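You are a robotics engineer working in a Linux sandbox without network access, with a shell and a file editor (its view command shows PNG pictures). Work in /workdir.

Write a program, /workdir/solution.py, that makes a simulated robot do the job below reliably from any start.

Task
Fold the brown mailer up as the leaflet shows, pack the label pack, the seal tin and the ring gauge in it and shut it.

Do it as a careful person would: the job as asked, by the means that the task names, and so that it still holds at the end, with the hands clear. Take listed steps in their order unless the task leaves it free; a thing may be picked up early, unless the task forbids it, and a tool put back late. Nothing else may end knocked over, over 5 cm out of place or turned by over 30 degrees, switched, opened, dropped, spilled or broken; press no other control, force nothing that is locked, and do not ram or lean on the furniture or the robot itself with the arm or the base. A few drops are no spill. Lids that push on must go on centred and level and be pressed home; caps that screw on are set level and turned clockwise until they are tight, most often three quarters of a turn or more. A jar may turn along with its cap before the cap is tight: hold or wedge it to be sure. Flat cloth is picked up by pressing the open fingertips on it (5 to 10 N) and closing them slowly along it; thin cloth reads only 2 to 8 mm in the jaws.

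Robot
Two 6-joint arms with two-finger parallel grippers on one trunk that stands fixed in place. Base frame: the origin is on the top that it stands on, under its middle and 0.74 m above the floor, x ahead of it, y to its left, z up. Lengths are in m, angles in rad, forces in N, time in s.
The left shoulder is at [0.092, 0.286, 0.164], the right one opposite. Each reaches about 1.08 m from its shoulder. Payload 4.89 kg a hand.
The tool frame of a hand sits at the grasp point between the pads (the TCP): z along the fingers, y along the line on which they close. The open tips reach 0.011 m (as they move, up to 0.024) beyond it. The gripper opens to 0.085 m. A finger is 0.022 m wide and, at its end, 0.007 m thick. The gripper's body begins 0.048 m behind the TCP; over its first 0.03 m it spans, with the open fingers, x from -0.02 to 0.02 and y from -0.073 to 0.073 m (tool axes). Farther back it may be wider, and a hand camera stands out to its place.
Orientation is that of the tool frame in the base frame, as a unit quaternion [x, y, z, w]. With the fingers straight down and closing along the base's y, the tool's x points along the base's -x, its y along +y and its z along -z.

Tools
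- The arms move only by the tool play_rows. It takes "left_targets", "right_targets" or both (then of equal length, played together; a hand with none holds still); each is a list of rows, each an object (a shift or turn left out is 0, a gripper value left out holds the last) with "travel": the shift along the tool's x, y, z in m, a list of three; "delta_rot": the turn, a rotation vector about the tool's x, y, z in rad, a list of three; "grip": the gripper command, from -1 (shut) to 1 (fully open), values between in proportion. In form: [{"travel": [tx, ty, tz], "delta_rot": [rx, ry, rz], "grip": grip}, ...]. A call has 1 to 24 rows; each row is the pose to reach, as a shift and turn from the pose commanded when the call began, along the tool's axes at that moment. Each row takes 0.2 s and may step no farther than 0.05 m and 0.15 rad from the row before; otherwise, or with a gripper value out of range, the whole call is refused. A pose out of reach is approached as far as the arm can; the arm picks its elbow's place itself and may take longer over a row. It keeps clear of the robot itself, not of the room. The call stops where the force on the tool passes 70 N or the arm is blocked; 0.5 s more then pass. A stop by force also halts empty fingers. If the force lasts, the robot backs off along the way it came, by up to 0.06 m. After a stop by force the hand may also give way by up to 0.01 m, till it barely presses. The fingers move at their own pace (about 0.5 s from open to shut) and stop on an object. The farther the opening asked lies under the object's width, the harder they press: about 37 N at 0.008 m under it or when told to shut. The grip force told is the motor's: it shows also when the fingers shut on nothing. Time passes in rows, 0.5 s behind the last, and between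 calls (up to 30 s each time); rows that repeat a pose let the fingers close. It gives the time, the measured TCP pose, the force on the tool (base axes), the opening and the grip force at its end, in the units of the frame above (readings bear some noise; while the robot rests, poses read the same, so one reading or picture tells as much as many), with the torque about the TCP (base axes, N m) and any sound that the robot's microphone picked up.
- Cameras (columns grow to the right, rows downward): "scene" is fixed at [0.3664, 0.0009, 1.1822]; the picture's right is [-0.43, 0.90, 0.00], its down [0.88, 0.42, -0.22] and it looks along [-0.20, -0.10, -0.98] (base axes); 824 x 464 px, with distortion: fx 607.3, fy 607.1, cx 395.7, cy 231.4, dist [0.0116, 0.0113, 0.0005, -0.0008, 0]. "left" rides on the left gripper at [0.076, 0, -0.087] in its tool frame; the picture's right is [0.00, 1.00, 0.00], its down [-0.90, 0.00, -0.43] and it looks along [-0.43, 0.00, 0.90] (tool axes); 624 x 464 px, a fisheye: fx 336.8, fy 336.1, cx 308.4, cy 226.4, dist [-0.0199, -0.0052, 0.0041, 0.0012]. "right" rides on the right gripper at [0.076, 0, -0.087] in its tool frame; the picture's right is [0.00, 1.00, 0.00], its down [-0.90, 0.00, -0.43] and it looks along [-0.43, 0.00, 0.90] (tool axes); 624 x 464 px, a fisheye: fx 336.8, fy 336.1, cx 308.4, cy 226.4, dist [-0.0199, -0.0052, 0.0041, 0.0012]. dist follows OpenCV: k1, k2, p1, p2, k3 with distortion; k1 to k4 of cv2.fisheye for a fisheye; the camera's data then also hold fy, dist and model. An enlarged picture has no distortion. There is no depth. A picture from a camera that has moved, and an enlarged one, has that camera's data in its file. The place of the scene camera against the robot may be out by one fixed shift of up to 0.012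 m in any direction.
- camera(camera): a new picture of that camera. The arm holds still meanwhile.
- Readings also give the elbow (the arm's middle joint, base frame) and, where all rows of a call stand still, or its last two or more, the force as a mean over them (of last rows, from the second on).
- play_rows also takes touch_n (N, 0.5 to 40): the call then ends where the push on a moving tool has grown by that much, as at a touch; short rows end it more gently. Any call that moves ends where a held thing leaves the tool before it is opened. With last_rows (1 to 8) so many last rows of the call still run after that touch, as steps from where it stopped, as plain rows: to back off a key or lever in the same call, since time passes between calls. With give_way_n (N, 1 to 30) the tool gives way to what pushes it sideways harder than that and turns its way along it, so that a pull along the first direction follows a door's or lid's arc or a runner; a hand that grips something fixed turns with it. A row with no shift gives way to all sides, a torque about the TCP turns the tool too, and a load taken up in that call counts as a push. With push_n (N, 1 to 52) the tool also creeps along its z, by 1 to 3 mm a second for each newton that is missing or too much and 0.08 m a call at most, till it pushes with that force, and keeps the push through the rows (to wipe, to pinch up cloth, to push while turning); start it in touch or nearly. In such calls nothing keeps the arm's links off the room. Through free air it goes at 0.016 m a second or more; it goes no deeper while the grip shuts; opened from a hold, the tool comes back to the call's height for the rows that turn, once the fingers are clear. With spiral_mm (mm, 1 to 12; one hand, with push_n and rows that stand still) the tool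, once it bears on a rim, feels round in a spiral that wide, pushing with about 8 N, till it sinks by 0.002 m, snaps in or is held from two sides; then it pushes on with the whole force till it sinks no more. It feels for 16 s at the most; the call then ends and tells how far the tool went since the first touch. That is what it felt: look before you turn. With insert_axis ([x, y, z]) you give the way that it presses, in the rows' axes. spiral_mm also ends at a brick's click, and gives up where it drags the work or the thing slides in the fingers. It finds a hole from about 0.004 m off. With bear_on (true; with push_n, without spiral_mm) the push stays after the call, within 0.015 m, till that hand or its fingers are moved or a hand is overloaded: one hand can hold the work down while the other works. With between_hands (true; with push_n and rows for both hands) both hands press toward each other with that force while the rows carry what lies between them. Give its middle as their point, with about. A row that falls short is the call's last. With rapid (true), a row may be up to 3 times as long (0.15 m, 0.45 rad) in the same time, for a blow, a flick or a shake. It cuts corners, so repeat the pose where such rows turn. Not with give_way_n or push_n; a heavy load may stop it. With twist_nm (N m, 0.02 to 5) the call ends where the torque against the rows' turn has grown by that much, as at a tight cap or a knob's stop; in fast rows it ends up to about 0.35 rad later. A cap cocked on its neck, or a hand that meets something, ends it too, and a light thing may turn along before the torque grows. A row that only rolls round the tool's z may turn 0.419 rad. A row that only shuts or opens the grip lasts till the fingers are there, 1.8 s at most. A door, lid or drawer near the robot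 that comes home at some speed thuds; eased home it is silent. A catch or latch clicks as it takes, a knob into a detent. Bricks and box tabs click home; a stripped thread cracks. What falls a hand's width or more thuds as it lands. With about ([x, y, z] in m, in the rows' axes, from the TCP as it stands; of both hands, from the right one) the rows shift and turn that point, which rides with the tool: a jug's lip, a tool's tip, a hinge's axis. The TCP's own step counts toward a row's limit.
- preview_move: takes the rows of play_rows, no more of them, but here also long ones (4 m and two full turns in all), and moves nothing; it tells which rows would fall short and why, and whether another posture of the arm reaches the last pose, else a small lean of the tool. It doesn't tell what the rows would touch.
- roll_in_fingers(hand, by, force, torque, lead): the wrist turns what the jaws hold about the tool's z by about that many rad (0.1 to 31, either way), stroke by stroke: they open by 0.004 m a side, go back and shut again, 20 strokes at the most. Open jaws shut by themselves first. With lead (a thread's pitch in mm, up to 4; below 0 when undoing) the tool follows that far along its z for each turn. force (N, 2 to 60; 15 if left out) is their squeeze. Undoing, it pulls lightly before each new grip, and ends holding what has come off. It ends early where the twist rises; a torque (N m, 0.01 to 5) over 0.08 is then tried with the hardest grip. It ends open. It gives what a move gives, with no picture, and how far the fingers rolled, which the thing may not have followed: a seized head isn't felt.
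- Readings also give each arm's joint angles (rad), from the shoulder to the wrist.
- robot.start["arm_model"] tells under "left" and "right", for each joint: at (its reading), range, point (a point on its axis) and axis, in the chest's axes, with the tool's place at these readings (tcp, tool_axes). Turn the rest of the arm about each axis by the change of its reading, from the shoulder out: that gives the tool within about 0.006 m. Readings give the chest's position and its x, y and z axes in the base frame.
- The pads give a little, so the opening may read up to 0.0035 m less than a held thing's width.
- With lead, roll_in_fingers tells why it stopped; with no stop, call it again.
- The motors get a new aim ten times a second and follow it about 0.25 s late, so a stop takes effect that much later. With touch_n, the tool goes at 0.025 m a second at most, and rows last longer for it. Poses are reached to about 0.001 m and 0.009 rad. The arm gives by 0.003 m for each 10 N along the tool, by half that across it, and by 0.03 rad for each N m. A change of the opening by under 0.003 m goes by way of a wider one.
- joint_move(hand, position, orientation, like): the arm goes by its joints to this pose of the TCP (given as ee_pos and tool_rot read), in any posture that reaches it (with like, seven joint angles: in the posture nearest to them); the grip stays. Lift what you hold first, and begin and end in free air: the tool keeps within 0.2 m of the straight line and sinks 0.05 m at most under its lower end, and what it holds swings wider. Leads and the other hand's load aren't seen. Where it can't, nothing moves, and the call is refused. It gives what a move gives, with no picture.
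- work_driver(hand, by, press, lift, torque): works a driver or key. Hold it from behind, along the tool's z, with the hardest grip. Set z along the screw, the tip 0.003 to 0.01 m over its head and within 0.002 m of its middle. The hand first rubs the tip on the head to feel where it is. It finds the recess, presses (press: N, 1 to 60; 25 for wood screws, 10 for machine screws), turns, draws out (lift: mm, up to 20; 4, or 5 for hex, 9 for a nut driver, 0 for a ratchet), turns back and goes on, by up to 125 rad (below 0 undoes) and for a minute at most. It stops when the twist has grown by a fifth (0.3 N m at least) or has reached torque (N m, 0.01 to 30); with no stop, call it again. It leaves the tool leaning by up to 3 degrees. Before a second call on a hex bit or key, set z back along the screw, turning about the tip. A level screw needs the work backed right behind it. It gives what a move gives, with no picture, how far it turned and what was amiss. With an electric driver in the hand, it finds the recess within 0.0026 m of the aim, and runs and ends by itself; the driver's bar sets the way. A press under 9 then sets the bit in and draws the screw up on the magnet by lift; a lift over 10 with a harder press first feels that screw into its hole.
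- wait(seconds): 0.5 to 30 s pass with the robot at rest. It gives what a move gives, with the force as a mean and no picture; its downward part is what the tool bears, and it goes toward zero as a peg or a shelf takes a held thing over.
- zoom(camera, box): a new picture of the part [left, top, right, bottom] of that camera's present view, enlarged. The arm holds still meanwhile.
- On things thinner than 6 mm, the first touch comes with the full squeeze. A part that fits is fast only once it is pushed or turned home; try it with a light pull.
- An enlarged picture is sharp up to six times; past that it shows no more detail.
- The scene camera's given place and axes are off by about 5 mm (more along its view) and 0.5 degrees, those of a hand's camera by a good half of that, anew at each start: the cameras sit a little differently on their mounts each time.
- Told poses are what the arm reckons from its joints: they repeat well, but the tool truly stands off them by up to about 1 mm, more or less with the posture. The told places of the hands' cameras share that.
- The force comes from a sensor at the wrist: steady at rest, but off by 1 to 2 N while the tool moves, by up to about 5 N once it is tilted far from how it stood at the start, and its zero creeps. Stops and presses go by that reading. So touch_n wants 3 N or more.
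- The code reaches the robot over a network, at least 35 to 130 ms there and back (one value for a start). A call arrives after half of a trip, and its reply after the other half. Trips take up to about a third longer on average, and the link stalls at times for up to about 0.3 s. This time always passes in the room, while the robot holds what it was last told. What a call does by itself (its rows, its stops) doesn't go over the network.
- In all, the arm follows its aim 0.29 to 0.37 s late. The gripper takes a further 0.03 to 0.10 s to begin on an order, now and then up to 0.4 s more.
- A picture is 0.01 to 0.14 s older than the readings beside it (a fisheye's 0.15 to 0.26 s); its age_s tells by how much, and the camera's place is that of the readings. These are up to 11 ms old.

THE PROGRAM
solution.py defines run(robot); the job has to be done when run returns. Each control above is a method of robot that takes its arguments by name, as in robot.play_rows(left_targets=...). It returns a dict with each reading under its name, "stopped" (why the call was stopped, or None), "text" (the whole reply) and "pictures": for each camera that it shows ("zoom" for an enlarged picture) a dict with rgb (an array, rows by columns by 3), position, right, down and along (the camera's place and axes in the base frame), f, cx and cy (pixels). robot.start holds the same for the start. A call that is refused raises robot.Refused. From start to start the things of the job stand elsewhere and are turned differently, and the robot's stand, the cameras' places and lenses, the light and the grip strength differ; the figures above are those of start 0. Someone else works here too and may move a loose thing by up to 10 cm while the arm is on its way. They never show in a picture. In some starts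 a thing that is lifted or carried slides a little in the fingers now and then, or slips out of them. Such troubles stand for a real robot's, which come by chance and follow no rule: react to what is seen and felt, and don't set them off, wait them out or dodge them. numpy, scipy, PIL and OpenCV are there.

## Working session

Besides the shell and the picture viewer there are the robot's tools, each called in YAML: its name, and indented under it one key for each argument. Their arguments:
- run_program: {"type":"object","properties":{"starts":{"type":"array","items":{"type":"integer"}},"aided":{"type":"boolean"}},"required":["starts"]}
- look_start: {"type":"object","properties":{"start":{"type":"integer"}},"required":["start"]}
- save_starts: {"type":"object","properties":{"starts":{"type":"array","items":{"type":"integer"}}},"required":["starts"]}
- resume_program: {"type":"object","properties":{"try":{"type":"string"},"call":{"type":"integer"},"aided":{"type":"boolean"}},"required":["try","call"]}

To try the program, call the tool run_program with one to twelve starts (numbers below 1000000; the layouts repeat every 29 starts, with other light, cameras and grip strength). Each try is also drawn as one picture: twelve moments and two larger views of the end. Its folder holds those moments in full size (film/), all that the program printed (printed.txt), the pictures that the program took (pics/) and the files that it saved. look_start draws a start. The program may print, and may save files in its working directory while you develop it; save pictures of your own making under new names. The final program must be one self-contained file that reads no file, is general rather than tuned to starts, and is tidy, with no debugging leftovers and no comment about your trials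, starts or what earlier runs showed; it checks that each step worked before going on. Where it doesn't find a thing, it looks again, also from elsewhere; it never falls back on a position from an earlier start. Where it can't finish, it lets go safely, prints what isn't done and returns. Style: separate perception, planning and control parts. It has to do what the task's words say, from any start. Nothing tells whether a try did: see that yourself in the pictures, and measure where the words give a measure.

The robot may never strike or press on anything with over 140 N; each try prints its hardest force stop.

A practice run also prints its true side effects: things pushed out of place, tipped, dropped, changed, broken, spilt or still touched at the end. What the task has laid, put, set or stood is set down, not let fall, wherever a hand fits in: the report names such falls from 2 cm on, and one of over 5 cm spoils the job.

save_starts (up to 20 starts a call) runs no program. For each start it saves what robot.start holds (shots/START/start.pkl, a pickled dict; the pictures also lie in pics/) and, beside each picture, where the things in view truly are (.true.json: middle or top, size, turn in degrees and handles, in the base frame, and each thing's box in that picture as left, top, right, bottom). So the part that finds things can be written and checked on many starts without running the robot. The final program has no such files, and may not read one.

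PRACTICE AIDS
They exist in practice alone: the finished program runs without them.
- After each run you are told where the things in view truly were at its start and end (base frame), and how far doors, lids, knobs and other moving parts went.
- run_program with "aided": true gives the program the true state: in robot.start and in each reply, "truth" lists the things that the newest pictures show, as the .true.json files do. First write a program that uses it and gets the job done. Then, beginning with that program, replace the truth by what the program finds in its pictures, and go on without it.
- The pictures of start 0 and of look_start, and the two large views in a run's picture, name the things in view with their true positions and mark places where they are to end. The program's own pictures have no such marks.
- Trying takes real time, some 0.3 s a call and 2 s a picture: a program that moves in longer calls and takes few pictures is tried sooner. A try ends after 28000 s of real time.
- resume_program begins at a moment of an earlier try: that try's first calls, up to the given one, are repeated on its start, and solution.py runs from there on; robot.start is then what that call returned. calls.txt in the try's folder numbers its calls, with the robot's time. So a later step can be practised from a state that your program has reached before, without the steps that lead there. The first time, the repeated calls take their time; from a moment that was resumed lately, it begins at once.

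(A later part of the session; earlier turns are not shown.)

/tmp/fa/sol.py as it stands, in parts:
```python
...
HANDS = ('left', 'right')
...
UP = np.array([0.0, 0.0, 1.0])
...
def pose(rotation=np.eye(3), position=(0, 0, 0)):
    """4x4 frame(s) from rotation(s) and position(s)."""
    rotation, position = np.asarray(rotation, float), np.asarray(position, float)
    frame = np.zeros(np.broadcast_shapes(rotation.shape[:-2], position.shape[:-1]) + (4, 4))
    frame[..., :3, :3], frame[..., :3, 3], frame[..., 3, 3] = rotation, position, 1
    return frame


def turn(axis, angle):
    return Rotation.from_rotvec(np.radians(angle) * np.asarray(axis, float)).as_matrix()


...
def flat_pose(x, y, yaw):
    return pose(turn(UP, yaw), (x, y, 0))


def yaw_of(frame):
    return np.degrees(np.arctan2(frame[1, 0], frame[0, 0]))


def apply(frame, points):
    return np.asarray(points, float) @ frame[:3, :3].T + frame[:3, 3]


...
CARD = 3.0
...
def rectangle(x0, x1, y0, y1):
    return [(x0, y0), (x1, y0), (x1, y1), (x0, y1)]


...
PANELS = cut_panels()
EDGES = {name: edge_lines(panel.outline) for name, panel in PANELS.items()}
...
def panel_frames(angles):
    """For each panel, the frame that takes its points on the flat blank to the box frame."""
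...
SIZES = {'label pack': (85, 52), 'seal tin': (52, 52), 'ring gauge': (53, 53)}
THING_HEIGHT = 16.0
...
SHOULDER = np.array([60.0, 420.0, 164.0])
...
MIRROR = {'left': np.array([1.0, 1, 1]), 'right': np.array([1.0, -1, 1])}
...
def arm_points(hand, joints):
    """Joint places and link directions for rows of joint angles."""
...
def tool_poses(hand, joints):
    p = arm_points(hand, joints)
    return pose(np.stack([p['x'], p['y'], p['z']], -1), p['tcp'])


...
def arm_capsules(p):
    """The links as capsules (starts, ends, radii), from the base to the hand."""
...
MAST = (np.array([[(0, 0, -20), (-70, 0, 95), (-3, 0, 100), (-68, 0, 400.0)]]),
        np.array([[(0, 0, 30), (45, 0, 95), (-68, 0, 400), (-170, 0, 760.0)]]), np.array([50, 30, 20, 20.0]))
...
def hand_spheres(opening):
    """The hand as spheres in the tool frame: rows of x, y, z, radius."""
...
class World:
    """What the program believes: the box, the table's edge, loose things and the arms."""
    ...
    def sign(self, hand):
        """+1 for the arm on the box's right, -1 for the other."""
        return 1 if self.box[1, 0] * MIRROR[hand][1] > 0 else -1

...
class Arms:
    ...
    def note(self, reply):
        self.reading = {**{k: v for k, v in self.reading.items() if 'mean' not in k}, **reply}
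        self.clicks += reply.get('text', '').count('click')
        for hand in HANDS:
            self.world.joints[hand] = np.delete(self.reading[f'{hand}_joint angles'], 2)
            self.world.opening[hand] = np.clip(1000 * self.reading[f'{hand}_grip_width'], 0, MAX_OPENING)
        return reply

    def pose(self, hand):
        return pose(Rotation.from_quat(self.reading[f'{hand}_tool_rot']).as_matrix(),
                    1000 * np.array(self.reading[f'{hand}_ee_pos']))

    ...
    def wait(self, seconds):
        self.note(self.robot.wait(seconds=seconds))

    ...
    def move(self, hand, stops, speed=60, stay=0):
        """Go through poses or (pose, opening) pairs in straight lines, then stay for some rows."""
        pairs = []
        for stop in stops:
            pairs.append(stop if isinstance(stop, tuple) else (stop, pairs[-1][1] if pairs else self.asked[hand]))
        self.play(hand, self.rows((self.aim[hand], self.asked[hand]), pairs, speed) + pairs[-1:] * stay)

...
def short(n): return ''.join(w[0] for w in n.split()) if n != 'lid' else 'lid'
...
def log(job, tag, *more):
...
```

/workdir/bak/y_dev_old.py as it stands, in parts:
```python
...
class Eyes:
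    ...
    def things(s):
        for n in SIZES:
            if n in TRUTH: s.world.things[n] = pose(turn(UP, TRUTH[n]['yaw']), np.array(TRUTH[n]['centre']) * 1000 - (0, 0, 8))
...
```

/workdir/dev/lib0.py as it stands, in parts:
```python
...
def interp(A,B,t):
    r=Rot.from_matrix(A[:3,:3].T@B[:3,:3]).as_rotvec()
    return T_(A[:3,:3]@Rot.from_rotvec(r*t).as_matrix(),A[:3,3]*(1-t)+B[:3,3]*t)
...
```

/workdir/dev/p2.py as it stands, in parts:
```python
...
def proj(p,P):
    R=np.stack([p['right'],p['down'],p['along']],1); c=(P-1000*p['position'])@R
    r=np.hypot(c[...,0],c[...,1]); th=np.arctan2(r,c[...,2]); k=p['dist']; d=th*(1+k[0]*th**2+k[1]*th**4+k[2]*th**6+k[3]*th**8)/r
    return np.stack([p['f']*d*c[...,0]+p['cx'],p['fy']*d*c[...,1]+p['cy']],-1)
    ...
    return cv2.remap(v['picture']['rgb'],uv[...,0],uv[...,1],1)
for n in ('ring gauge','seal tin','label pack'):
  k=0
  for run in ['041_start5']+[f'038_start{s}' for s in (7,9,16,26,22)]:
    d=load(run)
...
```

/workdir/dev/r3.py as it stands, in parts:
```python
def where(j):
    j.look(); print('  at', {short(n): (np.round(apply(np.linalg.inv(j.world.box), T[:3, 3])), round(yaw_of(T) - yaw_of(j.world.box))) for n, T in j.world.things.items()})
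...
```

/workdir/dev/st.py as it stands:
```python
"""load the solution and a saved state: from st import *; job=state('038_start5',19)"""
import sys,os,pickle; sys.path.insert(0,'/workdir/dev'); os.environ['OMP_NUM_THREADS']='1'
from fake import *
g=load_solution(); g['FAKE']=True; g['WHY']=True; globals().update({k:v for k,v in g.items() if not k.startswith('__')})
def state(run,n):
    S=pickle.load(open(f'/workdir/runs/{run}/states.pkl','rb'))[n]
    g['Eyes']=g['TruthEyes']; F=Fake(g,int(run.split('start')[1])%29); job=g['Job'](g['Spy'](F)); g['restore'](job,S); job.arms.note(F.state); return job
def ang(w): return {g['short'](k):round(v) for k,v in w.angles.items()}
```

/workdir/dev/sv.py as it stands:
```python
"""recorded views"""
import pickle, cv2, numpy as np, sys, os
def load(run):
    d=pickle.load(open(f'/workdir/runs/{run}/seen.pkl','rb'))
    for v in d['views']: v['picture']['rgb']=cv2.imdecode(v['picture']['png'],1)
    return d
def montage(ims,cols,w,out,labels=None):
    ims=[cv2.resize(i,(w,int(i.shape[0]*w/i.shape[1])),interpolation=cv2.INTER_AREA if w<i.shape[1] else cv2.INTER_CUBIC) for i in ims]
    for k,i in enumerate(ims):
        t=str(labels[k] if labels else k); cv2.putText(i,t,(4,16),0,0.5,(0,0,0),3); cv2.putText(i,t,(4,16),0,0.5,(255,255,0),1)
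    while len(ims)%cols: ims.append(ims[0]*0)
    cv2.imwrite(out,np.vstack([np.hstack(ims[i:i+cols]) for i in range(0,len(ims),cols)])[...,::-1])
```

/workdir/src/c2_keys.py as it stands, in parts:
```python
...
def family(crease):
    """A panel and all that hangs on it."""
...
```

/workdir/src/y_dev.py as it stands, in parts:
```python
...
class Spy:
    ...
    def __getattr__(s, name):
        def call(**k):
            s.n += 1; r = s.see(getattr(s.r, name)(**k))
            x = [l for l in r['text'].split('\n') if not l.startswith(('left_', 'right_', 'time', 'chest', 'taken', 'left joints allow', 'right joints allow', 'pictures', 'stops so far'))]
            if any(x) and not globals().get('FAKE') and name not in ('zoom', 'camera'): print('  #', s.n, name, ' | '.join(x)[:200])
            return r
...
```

View /tmp/a.png

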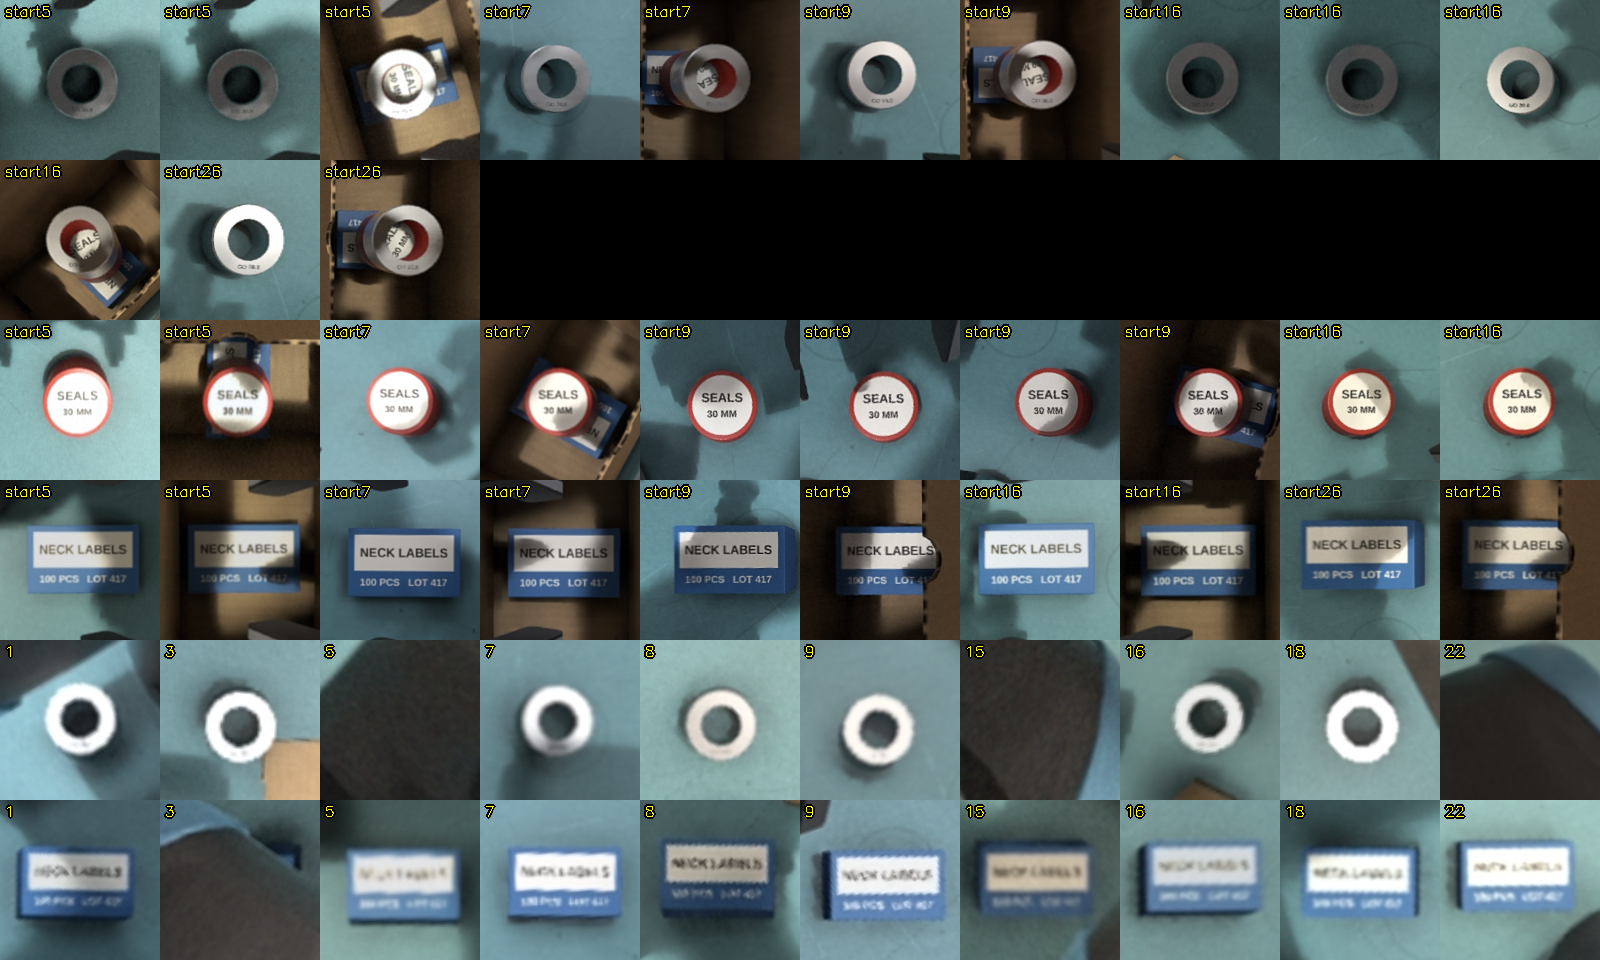

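```bash
cd /workdir; cat > src/b_perception.py <<'EOF'

# ======================================================================================
# Perception
# ======================================================================================

# Colours are told by two ratios that hardly change with shade: warmth, log(R / B), and greenness, log(G / sqrt(R B)).
TINTS = np.array([(1, -0.5), (0, 1), (-1, -0.5)], np.float32)
TABLE_TINT = (-0.30, 0.12)
CARD_WARMTH = 0.29  # halfway between the card and the floor of the room
IS_CARD, IS_TABLE, IS_BLUE, IS_RED, IS_GREY, IS_EDGE = range(6)


def soft(value):
    """From 0 to 1 as the value goes from -1 to 1."""
    return np.clip(0.5 + value / 2, 0, 1)


def grid(*axes):
    return np.stack(np.meshgrid(*axes, indexing='ij'), -1).reshape(-1, len(axes))


def robot_spheres(world):
    """Both arms and the mast as spheres in the base frame."""
    spheres, capsules = [], [(MAST[0][0], MAST[1][0], MAST[2])]
    for hand in HANDS:
        starts, ends, radii = arm_capsules(arm_points(hand, world.joints[hand]))
        capsules.append((starts[0, :8], ends[0, :8], radii[:8] + 6))
        own = hand_spheres(world.opening[hand])
        spheres.append(np.column_stack([apply(tool_poses(hand, world.joints[hand])[0], own[:, :3]), own[:, 3] + 2]))
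    for starts, ends, radii in capsules:
        for start, end, radius in zip(starts, ends, radii):
            spheres.append(np.linspace((*start, radius), (*end, radius), int(np.linalg.norm(end - start) / 20) + 2))
    return np.vstack(spheres)


class View:
    """A picture from a hand's fisheye camera."""

    def __init__(self, hand, picture, world):
        axes = np.stack([picture[name] for name in ('right', 'down', 'along')], 1)
        self.hand = hand
        self.told = self.camera = pose(Rotation.from_matrix(axes).as_matrix(), 1000 * np.array(picture['position']))
        self.focal, self.centre = np.array([picture['f'], picture['fy']]), np.array([picture['cx'], picture['cy']])
        self.bend = [*picture['dist'][::-1], 1]
        self.rgb = cv2.GaussianBlur(picture['rgb'].astype(np.float32), (0, 0), 0.7) + 4
        self.size = np.array(self.rgb.shape[1::-1])
        self.depth = self.free_depth(robot_spheres(world))
        self.tints = np.log(self.rgb) @ TINTS
        self.kinds = self.layers = None

    def free_depth(self, spheres):
        """For each block of 4 x 4 pixels, how far the camera sees before the robot is in the way."""
        columns, rows = (np.arange(1.5, extent, 4) for extent in self.size)
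        flat = (grid(rows, columns)[:, ::-1] - self.centre) / self.focal
        radius, angles = np.linalg.norm(flat, axis=1), np.linspace(0, 1.4, 60)
        angle = np.interp(radius, angles * np.polyval(self.bend, angles ** 2), angles)
        rays = np.column_stack([flat * (np.sin(angle) / np.maximum(radius, 1e-6))[:, None], np.cos(angle)])
        depth = np.where(angle < 1.05, 1e4, 0).astype(np.float32)
        for centre, size in zip(apply(np.linalg.inv(self.told), spheres[:, :3]), spheres[:, 3]):
            distance = np.linalg.norm(centre)
            if distance > size + 25:
                hit = rays @ centre > np.sqrt(distance ** 2 - size ** 2)
                depth[hit] = np.minimum(depth[hit], distance - size)
        return cv2.erode(depth.reshape(len(rows), len(columns)), np.ones((3, 3)), borderValue=0)

    def balance(self, cast):
        """Take the camera's colour cast off, and grade how much each pixel looks like each kind of surface."""
        warmth, green = np.moveaxis(self.tints - cast.astype(np.float32), -1, 0)
        red, blue = soft((-0.12 - green) / 0.08) * soft(warmth / 0.1), soft((-warmth / 2 - green - 0.17) / 0.08)
        slopes = [cv2.Sobel(np.log(self.rgb), -1, *order) / 8 for order in ((1, 0), (0, 1))]
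        slope = np.hypot(*slopes).max(-1)
        self.kinds = np.stack([
            soft((warmth - CARD_WARMTH) / 0.08) * (1 - red),
            soft((-0.15 - warmth) / 0.08) * soft((green - 0.05) / 0.04),
            blue, red, soft((0.19 - abs(warmth - 0.03)) / 0.08) * soft((0.07 - abs(green)) / 0.04),
            slope / (slope + 0.06)], -1)
        # Red less blue mixes linearly across a blurred edge, and is positive only on card.
        redness = self.rgb[..., 0] - np.exp(CARD_WARMTH + cast[0]) * self.rgb[..., 2]
        self.layers = np.stack([redness, self.rgb.mean(-1), self.kinds[..., IS_CARD]], -1).astype(np.float32)

    def project(self, points, camera=None):
        camera = self.camera if camera is None else camera
        local = (points - camera[:3, 3]) @ camera[:3, :3]
        radius = np.maximum(np.hypot(local[..., 0], local[..., 1]), 1e-6)
        angle = np.minimum(np.arctan2(radius, local[..., 2]), 1.4)
        return self.centre + self.focal * local[..., :2] * (angle * np.polyval(self.bend, angle ** 2) / radius)[..., None]

    def find(self, points):
        """The row and column of each point, and whether it is in view past the robot."""
        column, row = np.moveaxis(np.clip(self.project(points), 0, self.size - 1).round().astype(int), -1, 0)
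        return row, column, self.depth[row // 4, column // 4] > np.linalg.norm(points - self.camera[:3, 3], axis=-1)

    def edge_evidence(self, edges, reach):
        """For each edge and each shift across it by up to reach pixels: how much the picture looks like that edge."""
        shifts = np.arange(-reach - 3, reach + 4)
        spots = (edges.pixel[:, None] + shifts[:, None] * edges.across[:, None]).astype(np.float32)
        along = (edges.across[:, None, ::-1] * (1, -1)).astype(np.float32)
        profile = sum(cv2.remap(self.layers, spots + step * along, None, cv2.INTER_LINEAR,
                                borderMode=cv2.BORDER_REPLICATE) for step in (-1.5, 0, 1.5)) / 3
        redness, light, card = np.moveaxis(profile, -1, 0)
        level = light[:, 2:-4] + light[:, 4:-2]
        outline = np.maximum(redness[:, 2:-4] - redness[:, 4:-2], 0) / level * (1 - card[:, 6:])
        inner = abs(light[:, 2:-4] - light[:, 4:-2]) / level
        step = np.where(edges.outline[:, None], outline, inner) * card[:, :-6]
        return step / (step + np.where(edges.outline, 0.025, 0.08)[:, None])


# ---- what the card should look like ----

def blank_rim():
    """Points along the panels' outlines, without the thumb notch and the tabs: panel number, place, normal."""
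    rim = []
    for number, (name, panel) in enumerate(PANELS.items()):
        for start, end, normal in zip(panel.outline, np.roll(panel.outline, -1, 0), EDGES[name][0]):
            count = max(1, round(np.linalg.norm(end - start) / 6))
            for x, y in np.linspace(start, end, 2 * count + 1)[1::2]:
                if not (abs(x) < 14 and y < -120 or abs(x) > 230 and 17 < abs(y) < 42):
                    rim.append((number, (x, y, 0), (*normal, 0)))
    return [np.array(column) for column in zip(*rim)]


RIM_PANEL, RIM_PLACE, RIM_NORMAL = blank_rim()
# Edges in a view: on which panel and where, their pixels and outward directions there,
# and whether they stand against the background (outline) or against other card.
Edges = namedtuple('Edges', 'panel place pixel across outline')


def placed_panels(box, angles):
    return box @ np.array(list(panel_frames(angles).values()))


def on_panels(frames, panel, place):
    return np.einsum('nij,nj->ni', frames[panel, :3, :3], place) + frames[panel, :3, 3]


def card_depth(frames, eye, points):
    """How far from the eye the ray through each point first meets the card."""
    shares = np.full(len(points), np.inf)
    for back, (normals, offsets) in zip(np.linalg.inv(frames), EDGES.values()):
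        start, ray = apply(back, eye), (points - eye) @ back[:3, :3].T
        for face in (0, CARD):
            share = (face - start[2]) / np.where(ray[:, 2] == 0, 1e-9, ray[:, 2])
            inside = ((start[:2] + share[:, None] * ray[:, :2]) @ normals.T < offsets).all(1) & (share > 0)
            shares = np.where(inside, np.minimum(shares, share), shares)
    return shares * np.linalg.norm(points - eye, axis=1)


def visible_edges(view, frames, panels=PANELS):
    """The edges of these panels that should show in a view."""
    chosen = np.isin(RIM_PANEL, [number for number, name in enumerate(PANELS) if name in panels])
    panel, place, eye = RIM_PANEL[chosen], RIM_PLACE[chosen], view.camera[:3, 3]
    out, face = np.einsum('nij,nj->ni', frames[panel, :3, :3], RIM_NORMAL[chosen]), frames[panel, :3, 2]
    ray = on_panels(frames, panel, place + UP * CARD / 2) - eye
    across = np.cross(ray, np.cross(out, face))
    across *= np.sign((across * out).sum(1))[:, None] / np.linalg.norm(across, axis=1)[:, None]
    place = place + np.outer((across * face).sum(1) > 0, UP * CARD)
    points = on_panels(frames, panel, place)
    depths = card_depth(frames, eye, np.vstack([points - across, points + 4 * across]))
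    before, beyond = depths.reshape(2, -1) - np.linalg.norm(points - eye, axis=1)
    shows = (before > -12) & (beyond > 10) & view.find(points)[2] & view.find(points + 4 * across)[2]
    pixel = view.project(points)
    along = view.project(points + np.cross(out, face)) - pixel
    normal = along[:, ::-1] * (1, -1) / np.linalg.norm(along, axis=1)[:, None]
    normal *= np.sign((normal * (view.project(points + across) - pixel)).sum(1))[:, None]
    return Edges(*(column[shows] for column in (panel, place, pixel, normal, np.isinf(beyond))))


def match_edges(view, edges, reach):
    """The pixel near each edge where the picture shows it best, and how well."""
    evidence = view.edge_evidence(edges, reach + 1)
    shifts = np.arange(-reach, reach + 1)
    before, here, after = evidence[:, :-2], evidence[:, 1:-1], evidence[:, 2:]
    peaks = here * ((here >= before) & (here >= after))
    best = np.arange(len(peaks)), (peaks * (1 - 0.4 * (shifts / reach) ** 2)).argmax(1)
    fine = (after - before)[best] / 2 / np.maximum((2 * here - before - after)[best], 1e-6)
    return edges.pixel + (shifts[best[1]] + np.clip(fine, -0.5, 0.5))[:, None] * edges.across, peaks[best]


def robust_step(misses, weights, state, spread, scale):
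    """One Gauss-Newton step that ignores outliers, for a state that is expected within spread of zero."""
    here = misses(state)
    slopes = np.column_stack([(misses(state + 0.01 * unit) - here) / 0.01 for unit in np.eye(len(state))])
    step = np.zeros(len(state))
    for _ in range(6):
        trust = weights / (1 + ((here + slopes @ step) / scale) ** 2) ** 2
        step = -np.linalg.solve(slopes.T * trust @ slopes + np.diag(spread ** -2.0),
                                slopes.T * trust @ here + state / spread ** 2)
    return state + step


# Probes are points in an object's frame, each with a kind of surface that should (weight > 0) or should not be there.
Probes = namedtuple('Probes', 'points kind weight')


def join_probes(*groups):
    """Probes from groups of (points, kind, weight of the whole group)."""
    return Probes(np.vstack([points for points, _, _ in groups]),
                  np.concatenate([[kind] * len(points) for points, kind, _ in groups]).astype(int),
                  np.concatenate([[weight / max(len(points), 1)] * len(points) for points, _, weight in groups]))


def probe_scores(view, probes, frames):
    """For each frame of the object, how well the probes fit (-1 to 1), and the share of them that is in view."""
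    results = []
    for part in np.array_split(frames, 1 + len(frames) * len(probes.points) // 200000):
        row, column, seen = view.find(probes.points @ part[:, :3, :3].transpose(0, 2, 1) + part[:, None, :3, 3])
        fit = (2 * view.kinds[row, column, probes.kind] - 1) * seen
        results.append(np.stack([fit @ probes.weight, seen @ abs(probes.weight)]))
    return np.concatenate(results, 1) / abs(probes.weight).sum()


def frames_around(frame, reach, step, turn_reach=0, turn_step=1):
    shifts = np.arange(-reach, reach + 0.01, step)
    places = np.pad(grid(shifts, shifts), ((0, 0), (0, 1))) + frame[:3, 3]
    spins = np.array([turn(UP, yaw) @ frame[:3, :3] for yaw in np.arange(-turn_reach, turn_reach + 0.01, turn_step)])
    return pose(spins[:, None], places).reshape(-1, 4, 4)


def box_probes(view, box, angles, margin):
    """Card inside the mailer's outline and none outside it, each by a margin."""
    frames, eye = placed_panels(box, angles), view.camera[:3, 3]
    inside, outside = (on_panels(frames, RIM_PANEL, RIM_PLACE + way * margin * RIM_NORMAL) for way in (-1, 1))
    free = np.flatnonzero(np.isinf(card_depth(frames, eye, outside)))[::max(1, int(margin / 3))]
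    back = np.linalg.inv(box)
    return join_probes((apply(back, inside[free]), IS_CARD, 1), (apply(back, outside[free]), IS_CARD, -1))


# ---- what the things should look like ----

def thing_rim(name, inset, height=THING_HEIGHT):
    """Points round a thing, inside its outline by inset."""
    length, width = SIZES[name]
    if length == width:
        flat = np.exp(1j * np.radians(np.arange(0, 360, 12))) * (width / 2 - inset)
    else:
        corners = np.array(rectangle(-1, 1, -1, 1)) * (length / 2 - inset, width / 2 - inset) @ (1, 1j)
        flat = np.concatenate([np.linspace(a, b, 10)[1:-1] for a, b in zip(corners, np.roll(corners, -1))])
    return np.column_stack([flat.real, flat.imag, np.full(len(flat), height)])


def thing_probes(name, eye, margin):
    """A thing's own colour just inside its outline as seen from the eye (in its frame), and not just outside it."""
    top, foot = thing_rim(name, -margin), thing_rim(name, -margin, 0)
    near = ((top - thing_rim(name, 0)) * (eye - top)).sum(1) > 0
    outside = np.where(near[:, None], foot, top)
    if name == 'label pack':
        inside = np.vstack([thing_rim(name, 2), thing_rim(name, 2, 3)[near]])
        return join_probes((inside, IS_BLUE, 1), (outside, IS_BLUE, -1))
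    if name == 'seal tin':
        return join_probes((thing_rim(name, 1.8), IS_RED, 1), (outside, IS_RED, -1))
    band = np.vstack([thing_rim(name, 3), thing_rim(name, 8)])
    return join_probes((band, IS_GREY, 1), (top, IS_GREY, -0.7), (thing_rim(name, 5.7), IS_EDGE, -0.8),
                       (thing_rim(name, 0), IS_EDGE, 0.6), (thing_rim(name, 11.5), IS_EDGE, 0.5))


class Eyes:
    """Measures in the pictures of the hands' cameras and enters the results in the world."""

    def __init__(self, robot, arms, world):
        self.robot, self.arms, self.world = robot, arms, world
        self.casts, self.mounts = {}, {hand: np.eye(4) for hand in HANDS}

    def shoot(self, hand):
        self.arms.wait(0.5)
        return self.develop(hand, self.arms.note(self.robot.camera(camera=hand))['pictures'][hand])

    def develop(self, hand, picture):
        """A camera's first picture, which shows much of the table, tells its colour cast."""
        view = View(hand, picture, self.world)
        if hand not in self.casts:
            row, column, seen = view.find(grid(np.arange(0, 260, 10), np.arange(-600, 600, 10), [0]))
            tints = view.tints[row[seen], column[seen]]
            self.casts[hand] = np.median(tints[tints[:, 0] < np.percentile(tints[:, 0], 50)], 0) - TABLE_TINT
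        view.camera = view.told @ self.mounts[hand]
        view.balance(self.casts[hand])
        return view

    def find_table_edge(self, views):
        """The table's front edge runs along y; it is where the table's colour ends."""
        xs, ys = np.arange(150, 760, 2), np.arange(-520, 521, 10)
        votes = np.zeros(len(xs))
        for view in views:
            row, column, seen = view.find(grid(xs, ys, [0]))
            kinds = view.kinds[row, column]
            votes += (seen * (2 * kinds[:, IS_TABLE] + kinds[:, IS_CARD] - 1)).reshape(len(xs), -1).sum(1)
        self.world.table_edge = float(xs[np.cumsum(votes).argmax()])

    def scan_box(self, views, frames, margin):
        """The frames for the mailer, the most likely first."""
        world = self.world
        probes = [box_probes(view, frames[len(frames) // 2], world.angles, margin) for view in views]
        return frames[np.argsort(-sum(probe_scores(*pair, frames)[0] for pair in zip(views, probes)))]

    def search_box(self, views, around, reach, turn_reach):
        rough = self.scan_box(views, frames_around(around, reach, 16, turn_reach, 8), 16)
        near = np.concatenate([frames_around(frame, 12, 4, 6, 2) for frame in rough[:4]])
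        self.world.box = self.scan_box(views, near, 6)[0]

    def fit_box(self, views, spreads, with_mounts=False):
        """Fit the mailer's place and its creases' angles, each expected within a spread, to the edges in the views;
        if asked, also how the cameras sit. Returns the share of the outline that is found where it should be."""
        world, creases = self.world, list(spreads)
        box, angles, mounts = world.box, dict(world.angles), dict(self.mounts)
        spread = np.array([20, 20, 10, *spreads.values()] + [1.5, 1.5, 1.5, 0.15, 0.15, 0.15] * 2 * with_mounts)

        def model(state):
            bent = {**angles, **{name: angles[name] + change for name, change in zip(creases, state[3:])}}
            moves = state[-12:].reshape(2, 6) if with_mounts else np.zeros((2, 6))
            return box @ flat_pose(*state[:3]), bent, {
                hand: mounts[hand] @ pose(turn(move[3:], 1), move[:3]) for hand, move in zip(HANDS, moves)}

        def misses(state):
            place, bent, cameras = model(state)
            frames = placed_panels(place, bent)
            return np.concatenate([
                ((view.project(on_panels(frames, edges.panel, edges.place), view.told @ cameras[view.hand]) - pixel)
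                 * edges.across).sum(1) for view, edges, pixel, _ in matches])
        state = np.zeros(len(spread))
        for reach, scale in ((10, 8), (8, 5), (6, 4), (4, 3), (3, 2), (3, 2)):
            frames = placed_panels(world.box, world.angles)
            shown = [(view, visible_edges(view, frames)) for view in views]
            matches = [(view, edges, *match_edges(view, edges, reach)) for view, edges in shown if len(edges.panel)]
            if not matches:
                return 0.0
            outline = np.concatenate([edges.outline for _, edges, _, _ in matches])
            quality = np.concatenate([match[3] for match in matches])
            state = robust_step(misses, quality ** 2 * np.where(outline, 0.5, 0.2), state, spread, scale)
            world.box, world.angles, self.mounts = model(state)
            for view in views:
                view.camera = view.told @ self.mounts[view.hand]
        return ((abs(misses(state)) < 2) & (quality > 0.35))[outline].sum() / max(outline.sum(), 40)

    def find_mailer(self, views):
        self.search_box(views, flat_pose(220, 0, 0), 320, 180)
        return self.fit_box(views, {}) > 0.4

    def calibrate(self, views):
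        return self.fit_box(views, {}, True) > 0.7

    def scan_crease(self, views, crease):
        """The angle at which the edges of a flap show best; the expected one is preferred."""
        world, expected = self.world, self.world.angles[crease]
        tied = [crease] + [PANELS[crease].parent] * ('inner' in crease)
        options, scores = np.append(np.arange(-6, 118, 3.0), expected), []
        for angle in options:
            frames = placed_panels(world.box, {**world.angles, **dict(zip(tied, (angle, 0.8 * angle)))})
            score = -min(((angle - expected) / 6) ** 2, 6)
            for view in views:
                edges = visible_edges(view, frames, family(crease))
                if len(edges.panel):
                    score += (view.edge_evidence(edges, 2).max(1) - 0.35).sum()
            scores.append(score)
        angle = options[np.argmax(scores)]
        world.angles.update(zip(tied, (angle, 0.8 * angle)))

    def track(self, views, creases):
        """Follow the mailer and the creases that have just been worked; look widely if they are not where expected."""
        world = self.world
        spreads = {name: 12 if name in creases else 2.5 for name in PANELS if name != 'floor' and 'top' not in name}
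        expected, results = (world.box, world.angles), []
        for reach, turn_reach in ((0, 0), (16, 8), (112, 48)):
            world.box, world.angles = expected[0], dict(expected[1])
            if reach:
                self.search_box(views, world.box, reach, turn_reach)
            for crease in creases:
                self.scan_crease(views, crease)
            results.append((self.fit_box(views, spreads), world.box, world.angles))
            if results[-1][0] > 0.8:
                break
        share, world.box, world.angles = max(results, key=lambda result: result[0])
        return share

    def fit_thing(self, view, name, frames):
        """The best frame for a thing near one of those given, and its score."""
        world, length, width = self.world, *SIZES[name]
        for margin, search in ((6, (6, 2, 9, 3)), (3.5, (2, 1, 2, 1)), (3.5, None)):
            frame = frames[len(frames) // 2]
            probes = thing_probes(name, apply(np.linalg.inv(frame), view.camera[:3, 3]), margin)
            points = apply(frame, probes.points)
            if world.box is not None:
                depth = card_depth(placed_panels(world.box, world.angles), view.camera[:3, 3], points)
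                shows = depth > np.linalg.norm(points - view.camera[:3, 3], axis=1) - 8
                probes = probes._replace(weight=probes.weight * np.where(shows, 1, 0.01))
            scores = probe_scores(view, probes, frames)[0]
            best = frames[scores.argmax()]
            if search:
                frames = frames_around(best, *search[:2 if length == width else 4])
        return best, scores.max()
EOF
sed -n 1,3p dev/B
```

```text
#!/bin/bash
# B [extra files]: dev build (with logging layer)
cd /workdir; P=""; [ -f src/b_perception.py ] && P=src/b_perception.py
```

```bash
cd /workdir; python3 - <<'EOF'
s=open('src/b_perception.py').read()
a=s.index("    def fit_thing(")
s=s[:a]+'''    def resting(self, name, frames):
        """The frames, each at the height at which the thing would lie there: on the table, in the box, on the pile."""
        world, places = self.world, frames[:, :3, 3] * (1, 1, 0)
        heights = CARD * (abs(apply(np.linalg.inv(world.box), places)) < (90, 56, 1)).all(1)
        for other in itertools.takewhile(name.__ne__, SIZES):
            if other in world.things:
                over = (abs(apply(np.linalg.inv(world.things[other]), places)[:, :2]) < np.array(SIZES[other]) / 2).all(1)
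                heights = np.maximum(heights, over * (world.things[other][2, 3] + THING_HEIGHT))
        return pose(frames[:, :3, :3], places + np.outer(heights, UP))

    def thing_scores(self, view, name, frames, margin):
        """How well a thing would fit the view at each of some frames that lie close together."""
        world, eye, frame = self.world, view.camera[:3, 3], frames[len(frames) // 2]
        probes = thing_probes(name, apply(np.linalg.inv(frame), eye), margin)
        points = apply(frame, probes.points)
        shows = card_depth(placed_panels(world.box, world.angles), eye, points) > np.linalg.norm(points - eye, axis=1) - 8
        if not shows.any():
            return np.zeros(len(frames))
        return probe_scores(view, Probes(*(column[shows] for column in probes)), frames)[0] * np.sqrt(shows.mean())

    def spot_thing(self, views, name, places):
        """Look for a thing at these places; enter it in the world and return its score if it is there."""
        is_round, found = SIZES[name][0] == SIZES[name][1], []
        spins = np.array([turn(UP, yaw) for yaw in range(0, 180, 180 if is_round else 20)])
        frames = self.resting(name, pose(spins[:, None], places).reshape(-1, 4, 4))
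        rough = Probes(*(column[::2] for column in thing_probes(name, 1e4 * UP, 9)))
        for view in views:
            scores = probe_scores(view, rough, frames)[0]
            for _ in range(3):
                frame = frames[scores.argmax()]
                scores[np.linalg.norm(frames[:, :3, 3] - frame[:3, 3], axis=1) < 20] = -1
                for margin, search in ((5, (12, 2, 12, 3)), (3, (3, 1, 3, 1))):
                    near = frames_around(frame, *search[:2 if is_round else 4])
                    frame = near[self.thing_scores(view, name, near, margin).argmax()]
                found.append((sorted(self.thing_scores(each, name, frame[None], 4)[0] for each in views), frame))
        scores, frame = max(found, key=lambda candidate: sum(candidate[0][-3:]))
        self.last = scores
        if scores[-1] > 0.45:
            self.world.things[name] = frame
        return scores[-1] > 0.45

    def find_things(self, views, names):
        places = grid(np.arange(-60, min(self.world.table_edge, 520), 6), np.arange(-720, 720, 6), [0])
        for name in names:
            self.spot_thing(views, name, places)

    def locate(self, view, name):
        """Measure a thing from close by."""
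        return self.spot_thing([view], name, frames_around(self.world.things[name], 120, 4)[:, :3, 3])
'''
open('src/b_perception.py','w').write(s)
EOF
dev/B; cat > dev/pt.py <<'EOF'
"""replay recorded views through the perception: pt.py what runs..."""
from sv import *
from st import *
import time, types
def mkview(eyes,v):
    w=eyes.world; w.joints=dict(v['belief']['joints']); w.opening=dict(v['belief']['opening'])
    return eyes.develop(v['hand'],v['picture'])
def tangles(v): return {n:v['truth']['brown mailer '+n]['now'] for n in PANELS if 'brown mailer '+n in v['truth'] and 'now' in v['truth']['brown mailer '+n] and v['seen_at']['brown mailer '+n]>=v['call']-3}
def tthing(v,n): t=v['truth'][n]; return pose(turn(UP,t['yaw']),np.array(t['centre'])*1000-(0,0,8))
def boxerr(w,v): d=np.linalg.inv(v['box'])@w.box; return '(%4.1f %4.1f %4.1f)'%(d[0,3],d[1,3],yaw_of(d))
def thingerr(w,v,n):
    if n not in w.things: return short(n)+' none'
    T=tthing(v,n); d=w.things[n][:3,3]-T[:3,3]; return short(n)+'(%.0f %.0f %.0f%s)'%(*d,' %.0f'%((yaw_of(np.linalg.inv(T)@w.things[n])+90)%180-90) if n=='label pack' else '')
def draw(eyes,view,scale=2):
    w=eyes.world; im=cv2.resize((view.rgb-4).clip(0,255).astype(np.uint8),None,fx=scale,fy=scale,interpolation=cv2.INTER_CUBIC)
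    m=cv2.resize((view.depth<1e3).astype(np.uint8),im.shape[1::-1],interpolation=0)>0; im[m]=im[m]*0.7+np.array([50,0,50])
    e=visible_edges(view,placed_panels(w.box,w.angles))
    for p,o in zip(e.pixel,e.outline): cv2.circle(im,tuple(((p+.5)*scale-.5).round().astype(int).tolist()),1,(255,255,0) if o else (0,255,255),-1)
    return im
def survey(run,things=True):
    d=load(run); V=d['views']; w=World(); eyes=Eyes(None,None,w); out=[run[4:]]; t=time.time(); R={r['name']:r for r in d['records'][3::-1]}
    ids=R['find_things']['views'] if 'find_things' in R else list(range(min(8,len(V))))
    views=[mkview(eyes,V[i]) for i in ids]; last=V[ids[-1]]
    eyes.find_table_edge(views[:2]); out+=['edge %+.0f'%(w.table_edge-V[2]['belief']['table_edge'])]
    out+=[eyes.find_mailer(views[:2]),boxerr(w,last)]
    s=eyes.fit_box(views[2:],{},True); out+=['%.2f'%s,boxerr(w,last)]
    for h in HANDS: out+=[np.round(eyes.mounts[h][:3,3],1),np.round(np.degrees(Rotation.from_matrix(eyes.mounts[h][:3,:3]).as_rotvec()),2).tolist()]
    if things:
        for v in views: v.camera=v.told@eyes.mounts[v.hand]
        for n in SIZES: eyes.find_things(views,[n]); out+=[thingerr(w,last,n),'%.2f/%.2f'%tuple(eyes.last[:-3:-1])]
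    out+=['%.0fs'%(time.time()-t)]
    return d,eyes,views,' '.join(map(str,out))
if __name__=='__main__':
    for run in sys.argv[2:]:
        d,eyes,views,text=survey(run); print(text,flush=True)
        if sys.argv[1]=='draw': montage([draw(eyes,v) for v in views[1:5]],2,900,'/tmp/a.png')
EOF
cd dev; python3 pt.py draw 038_start7
```

```text
start7 edge +36 True ( 2.1  2.2 -0.4) 0.95 ( 0.4  0.4 -0.3) [-0.4 -0.1 -2.1] [0.08, 0.08, -0.06] [-1.8  1.8  0.7] [-0.1, -0.01, -0.1] lp(-1 0 0 -0) 0.95/0.70 st(1 -1 0) 0.80/0.77 rg(2 -3 0) 0.67/0.62 24s
```

View /tmp/a.png

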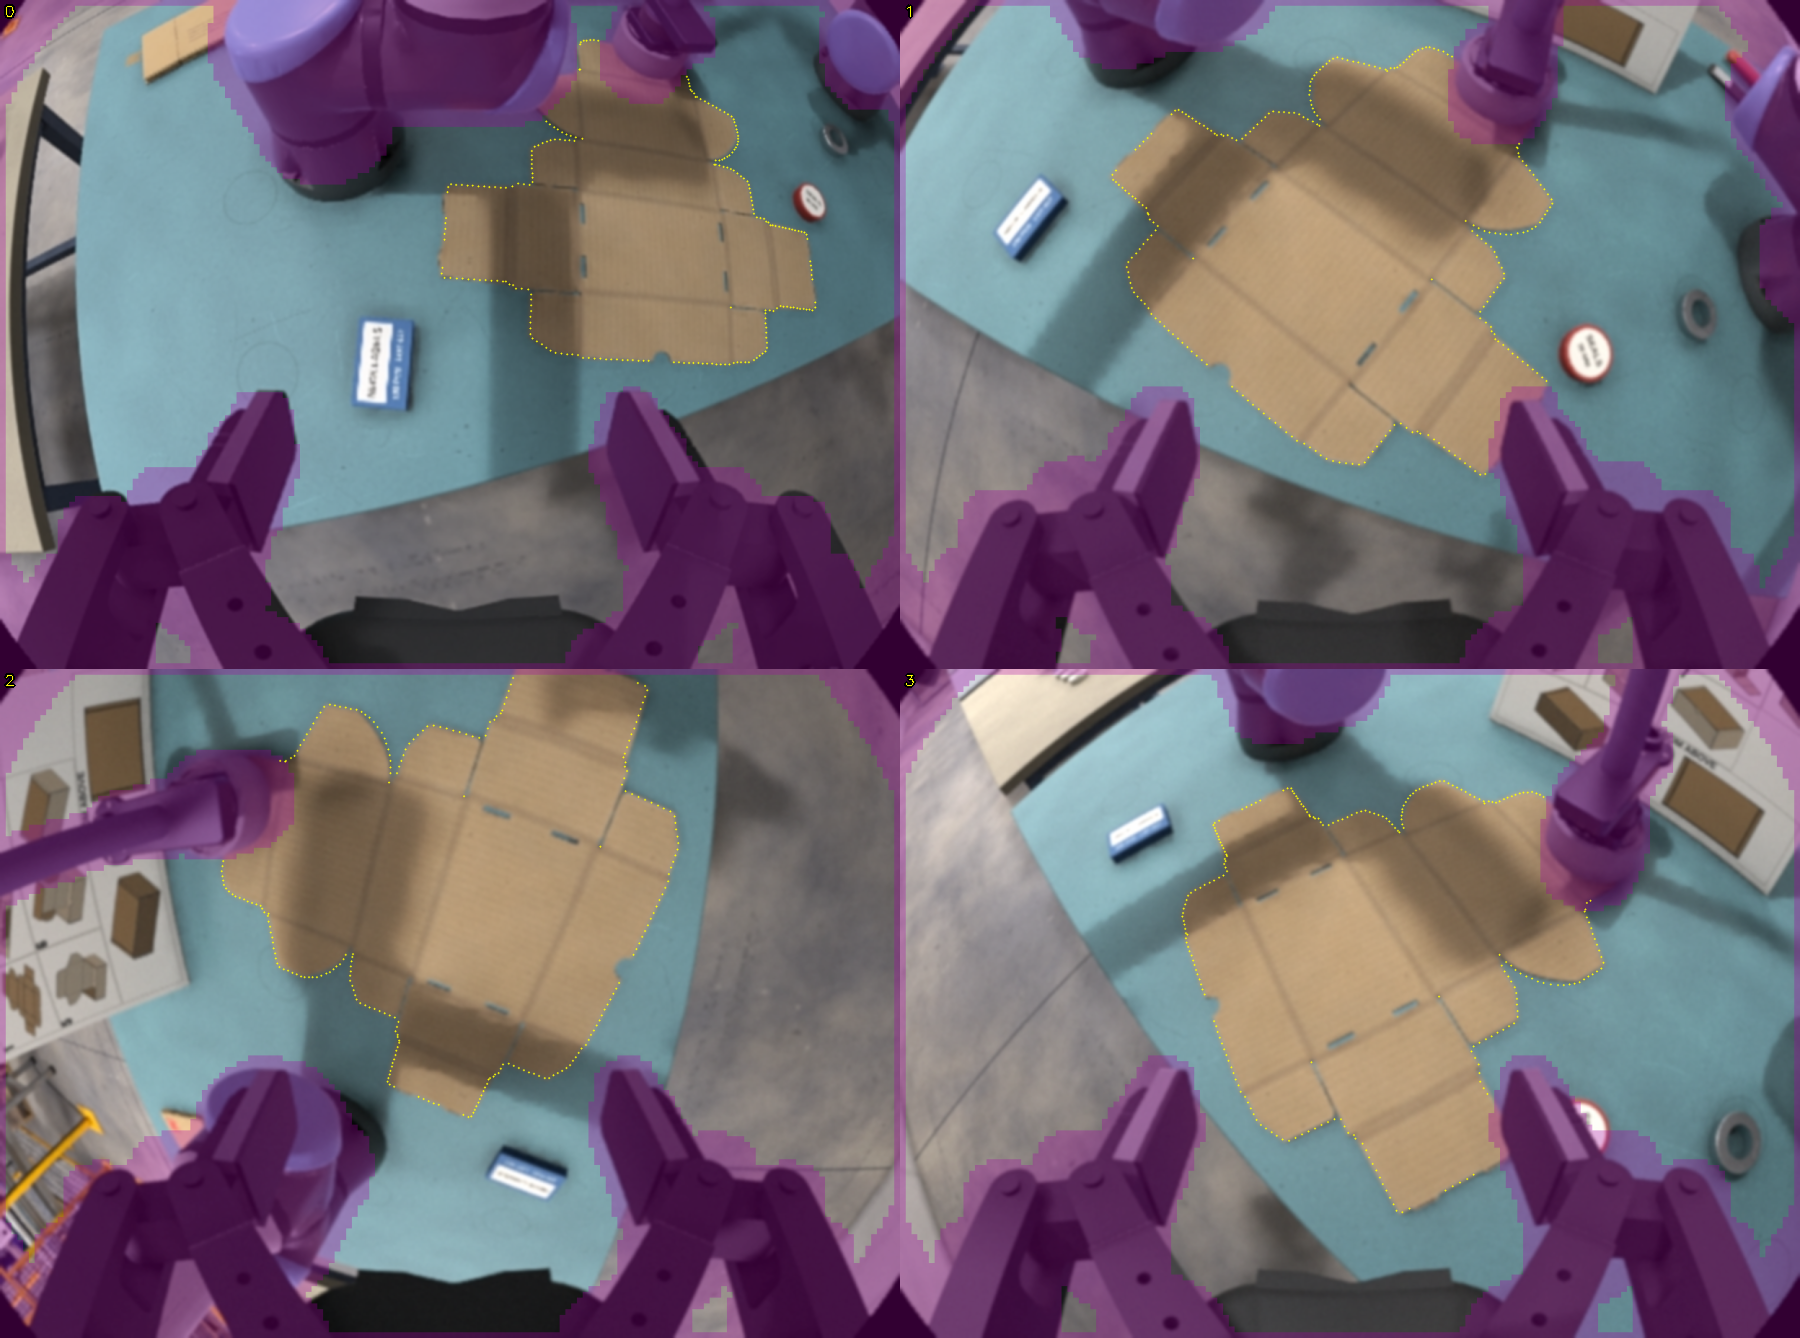

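```bash
cd /workdir; python3 - <<'EOF'
s=open('src/b_perception.py').read()
s=s.replace("depth = np.where(angle < 1.05, 1e4, 0).astype(np.float32)","depth = np.where((angle < 1.05) & (flat[:, 1] < 0.54), 1e4, 0).astype(np.float32)  # corners and palm")
s=s.replace("""        spheres.append(np.column_stack([apply(tool_poses""","""        spheres.append([*SHOULDER[:2] * MIRROR[hand][:2], 10, 78])
        spheres.append(np.column_stack([apply(tool_poses""")
open('src/b_perception.py','w').write(s)
EOF
dev/B; cd dev; (python3 pt.py x 038_start{1,3,5,8,9,15} > /tmp/p1.txt &  python3 pt.py x 038_start{16,18,22,23,26} > /tmp/p2.txt; wait); cat /tmp/p1.txt /tmp/p2.txt
cat > p3.py <<'EOF'
from pt import *
ims=[]
for s in (7,1,9,16,3,22):
    d=load(f'038_start{s}'); w=World(); eyes=Eyes(None,None,w); out=0;n=0
    X,Y=np.meshgrid(np.arange(200,600,2.),np.arange(-700,700,2.),indexing='ij'); P=np.stack([X,Y,0*X],-1)
    for v in d['views'][:2]:
        view=mkview(eyes,v); r,c,seen=view.find(P); out=out+view.rgb[r,c]*seen[...,None]; n=n+seen
    im=(out/np.maximum(n,1)[...,None]).clip(0,255).astype(np.uint8); e=int((d['views'][2]['belief']['table_edge']-200)/2); im[e,::4]=(255,0,0); ims.append(im)
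montage(ims,2,700,'/tmp/a.png',(7,1,9,16,3,22))
EOF
python3 p3.py
```

```text
start1 edge -7 True (-1.4  2.1 -0.1) 0.95 ( 0.4  0.4 -0.2) [-0.1  0.4  2.5] [0.0, -0.07, -0.05] [ 0.1 -0.4 -0.1] [0.09, 0.09, -0.16] lp(-2 2 0 2) 0.87/0.76 st(1 -3 0) 0.76/0.71 rg(3 -2 0) 0.81/0.71 22s
start3 edge -6 True ( 1.5  4.6 -0.1) 0.89 ( 0.0  0.2 -0.2) [0.9 2.  4. ] [-0.1, -0.13, 0.2] [-0.6  1.3  4.9] [-0.32, 0.09, 0.19] lp(1 2 0 -2) 0.95/0.74 st(3 -2 0) 0.70/0.70 rg(0 -2 0) 0.78/0.77 20s
start5 edge -10 True (-3.7 -0.1 -0.1) 0.92 (-0.0  0.7 -0.1) [2.5 0.1 3. ] [0.04, 0.22, 0.28] [-0.8 -1.9  0.1] [0.14, -0.2, 0.07] lp(-2 2 0 -2) 0.90/0.68 st(0 -2 0) 0.84/0.67 rg(1 -2 0) 0.70/0.60 21s
start8 edge +4 True ( 5.7  2.1 -0.3) 0.96 ( 0.8  1.1 -0.4) [-0.8  1.4  0.3] [-0.02, -0.2, 0.01] [-0.7  1.   6.6] [-0.12, 0.01, 0.27] lp(-2 2 0 -2) 0.95/0.94 st(-1 -2 0) 0.80/0.67 rg(-1 -3 0) 0.71/0.69 22s
start9 edge -16 True ( 8.1  0.1 -0.7) 0.95 ( 0.1  0.0  0.2) [-2.4 -0.  -1.4] [0.33, -0.26, -0.03] [-0.2  3.2  5.8] [-0.32, 0.14, 0.12] lp(2 2 0 -3) 0.81/0.68 st(1 -2 0) 0.73/0.67 rg(0 -1 0) 0.82/0.77 22s
start15 edge +0 True ( 1.0 -1.0  0.0) 0.91 ( 0.1  1.9 -0.1) [ 0.5 -0.6  8.3] [-0.17, 0.14, 0.04] [-2.8 -1.7  2.2] [0.06, -0.08, 0.07] lp(-1 0 0 -2) 0.80/0.79 st(0 -1 0) 0.74/0.64 rg(0 -2 0) 0.73/0.72 21s
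start16 edge -16 True ( 5.4 -1.0 -0.1) 0.92 ( 1.4  0.3  0.3) [ 1.5 -0.5 -4.4] [0.2, 0.12, -0.29] [ 0.4 -1.   8.2] [-0.19, 0.12, -0.07] lp(4 2 0 0) 0.71/0.68 st(-2 -2 0) 0.71/0.64 rg(0 -2 0) 0.80/0.79 24s
start18 edge +6 True (-0.0  3.0  0.2) 0.94 (-0.2 -0.5 -0.1) [1.  1.1 9.6] [-0.28, 0.13, 0.24] [0.1 1.3 3.9] [-0.1, 0.18, 0.07] lp(0 1 0 -2) 0.94/0.80 st(2 -1 0) 0.65/0.60 rg(1 -2 0) 0.75/0.73 20s
start22 edge -17 True (-0.8 -0.8  0.3) 0.96 ( 0.6  0.3  0.2) [ 1.  -0.1  0.7] [-0.08, 0.03, -0.03] [-0.5 -2.1  4.5] [0.18, -0.05, 0.21] lp(0 0 0 2) 0.93/0.75 st(-1 -3 0) 0.67/0.62 rg(-1 -2 0) 0.82/0.64 20s
start23 edge -2 True (-2.5  5.2 -0.2) 0.95 ( 0.6  0.9 -0.2) [-1.1  0.4  0.7] [-0.24, 0.0, 0.05] [ 0.7  1.2 -2.4] [-0.03, 0.33, 0.07] lp(-2 1 0 1) 0.91/0.80 st(-2 -6 0) 0.62/0.60 rg(-1 -1 0) 0.81/0.77 23s
start26 edge +6 True (-3.5 -1.2 -0.5) 0.96 ( 0.3 -0.6 -0.4) [ 0.4 -2.7  2.1] [0.26, 0.19, 0.05] [ 2.6 -1.2  1.9] [0.09, 0.04, 0.2] lp(-1 1 0 0) 0.74/0.66 st(4 -4 0) 0.63/0.63 rg(1 -1 0) 0.82/0.78 24s
```

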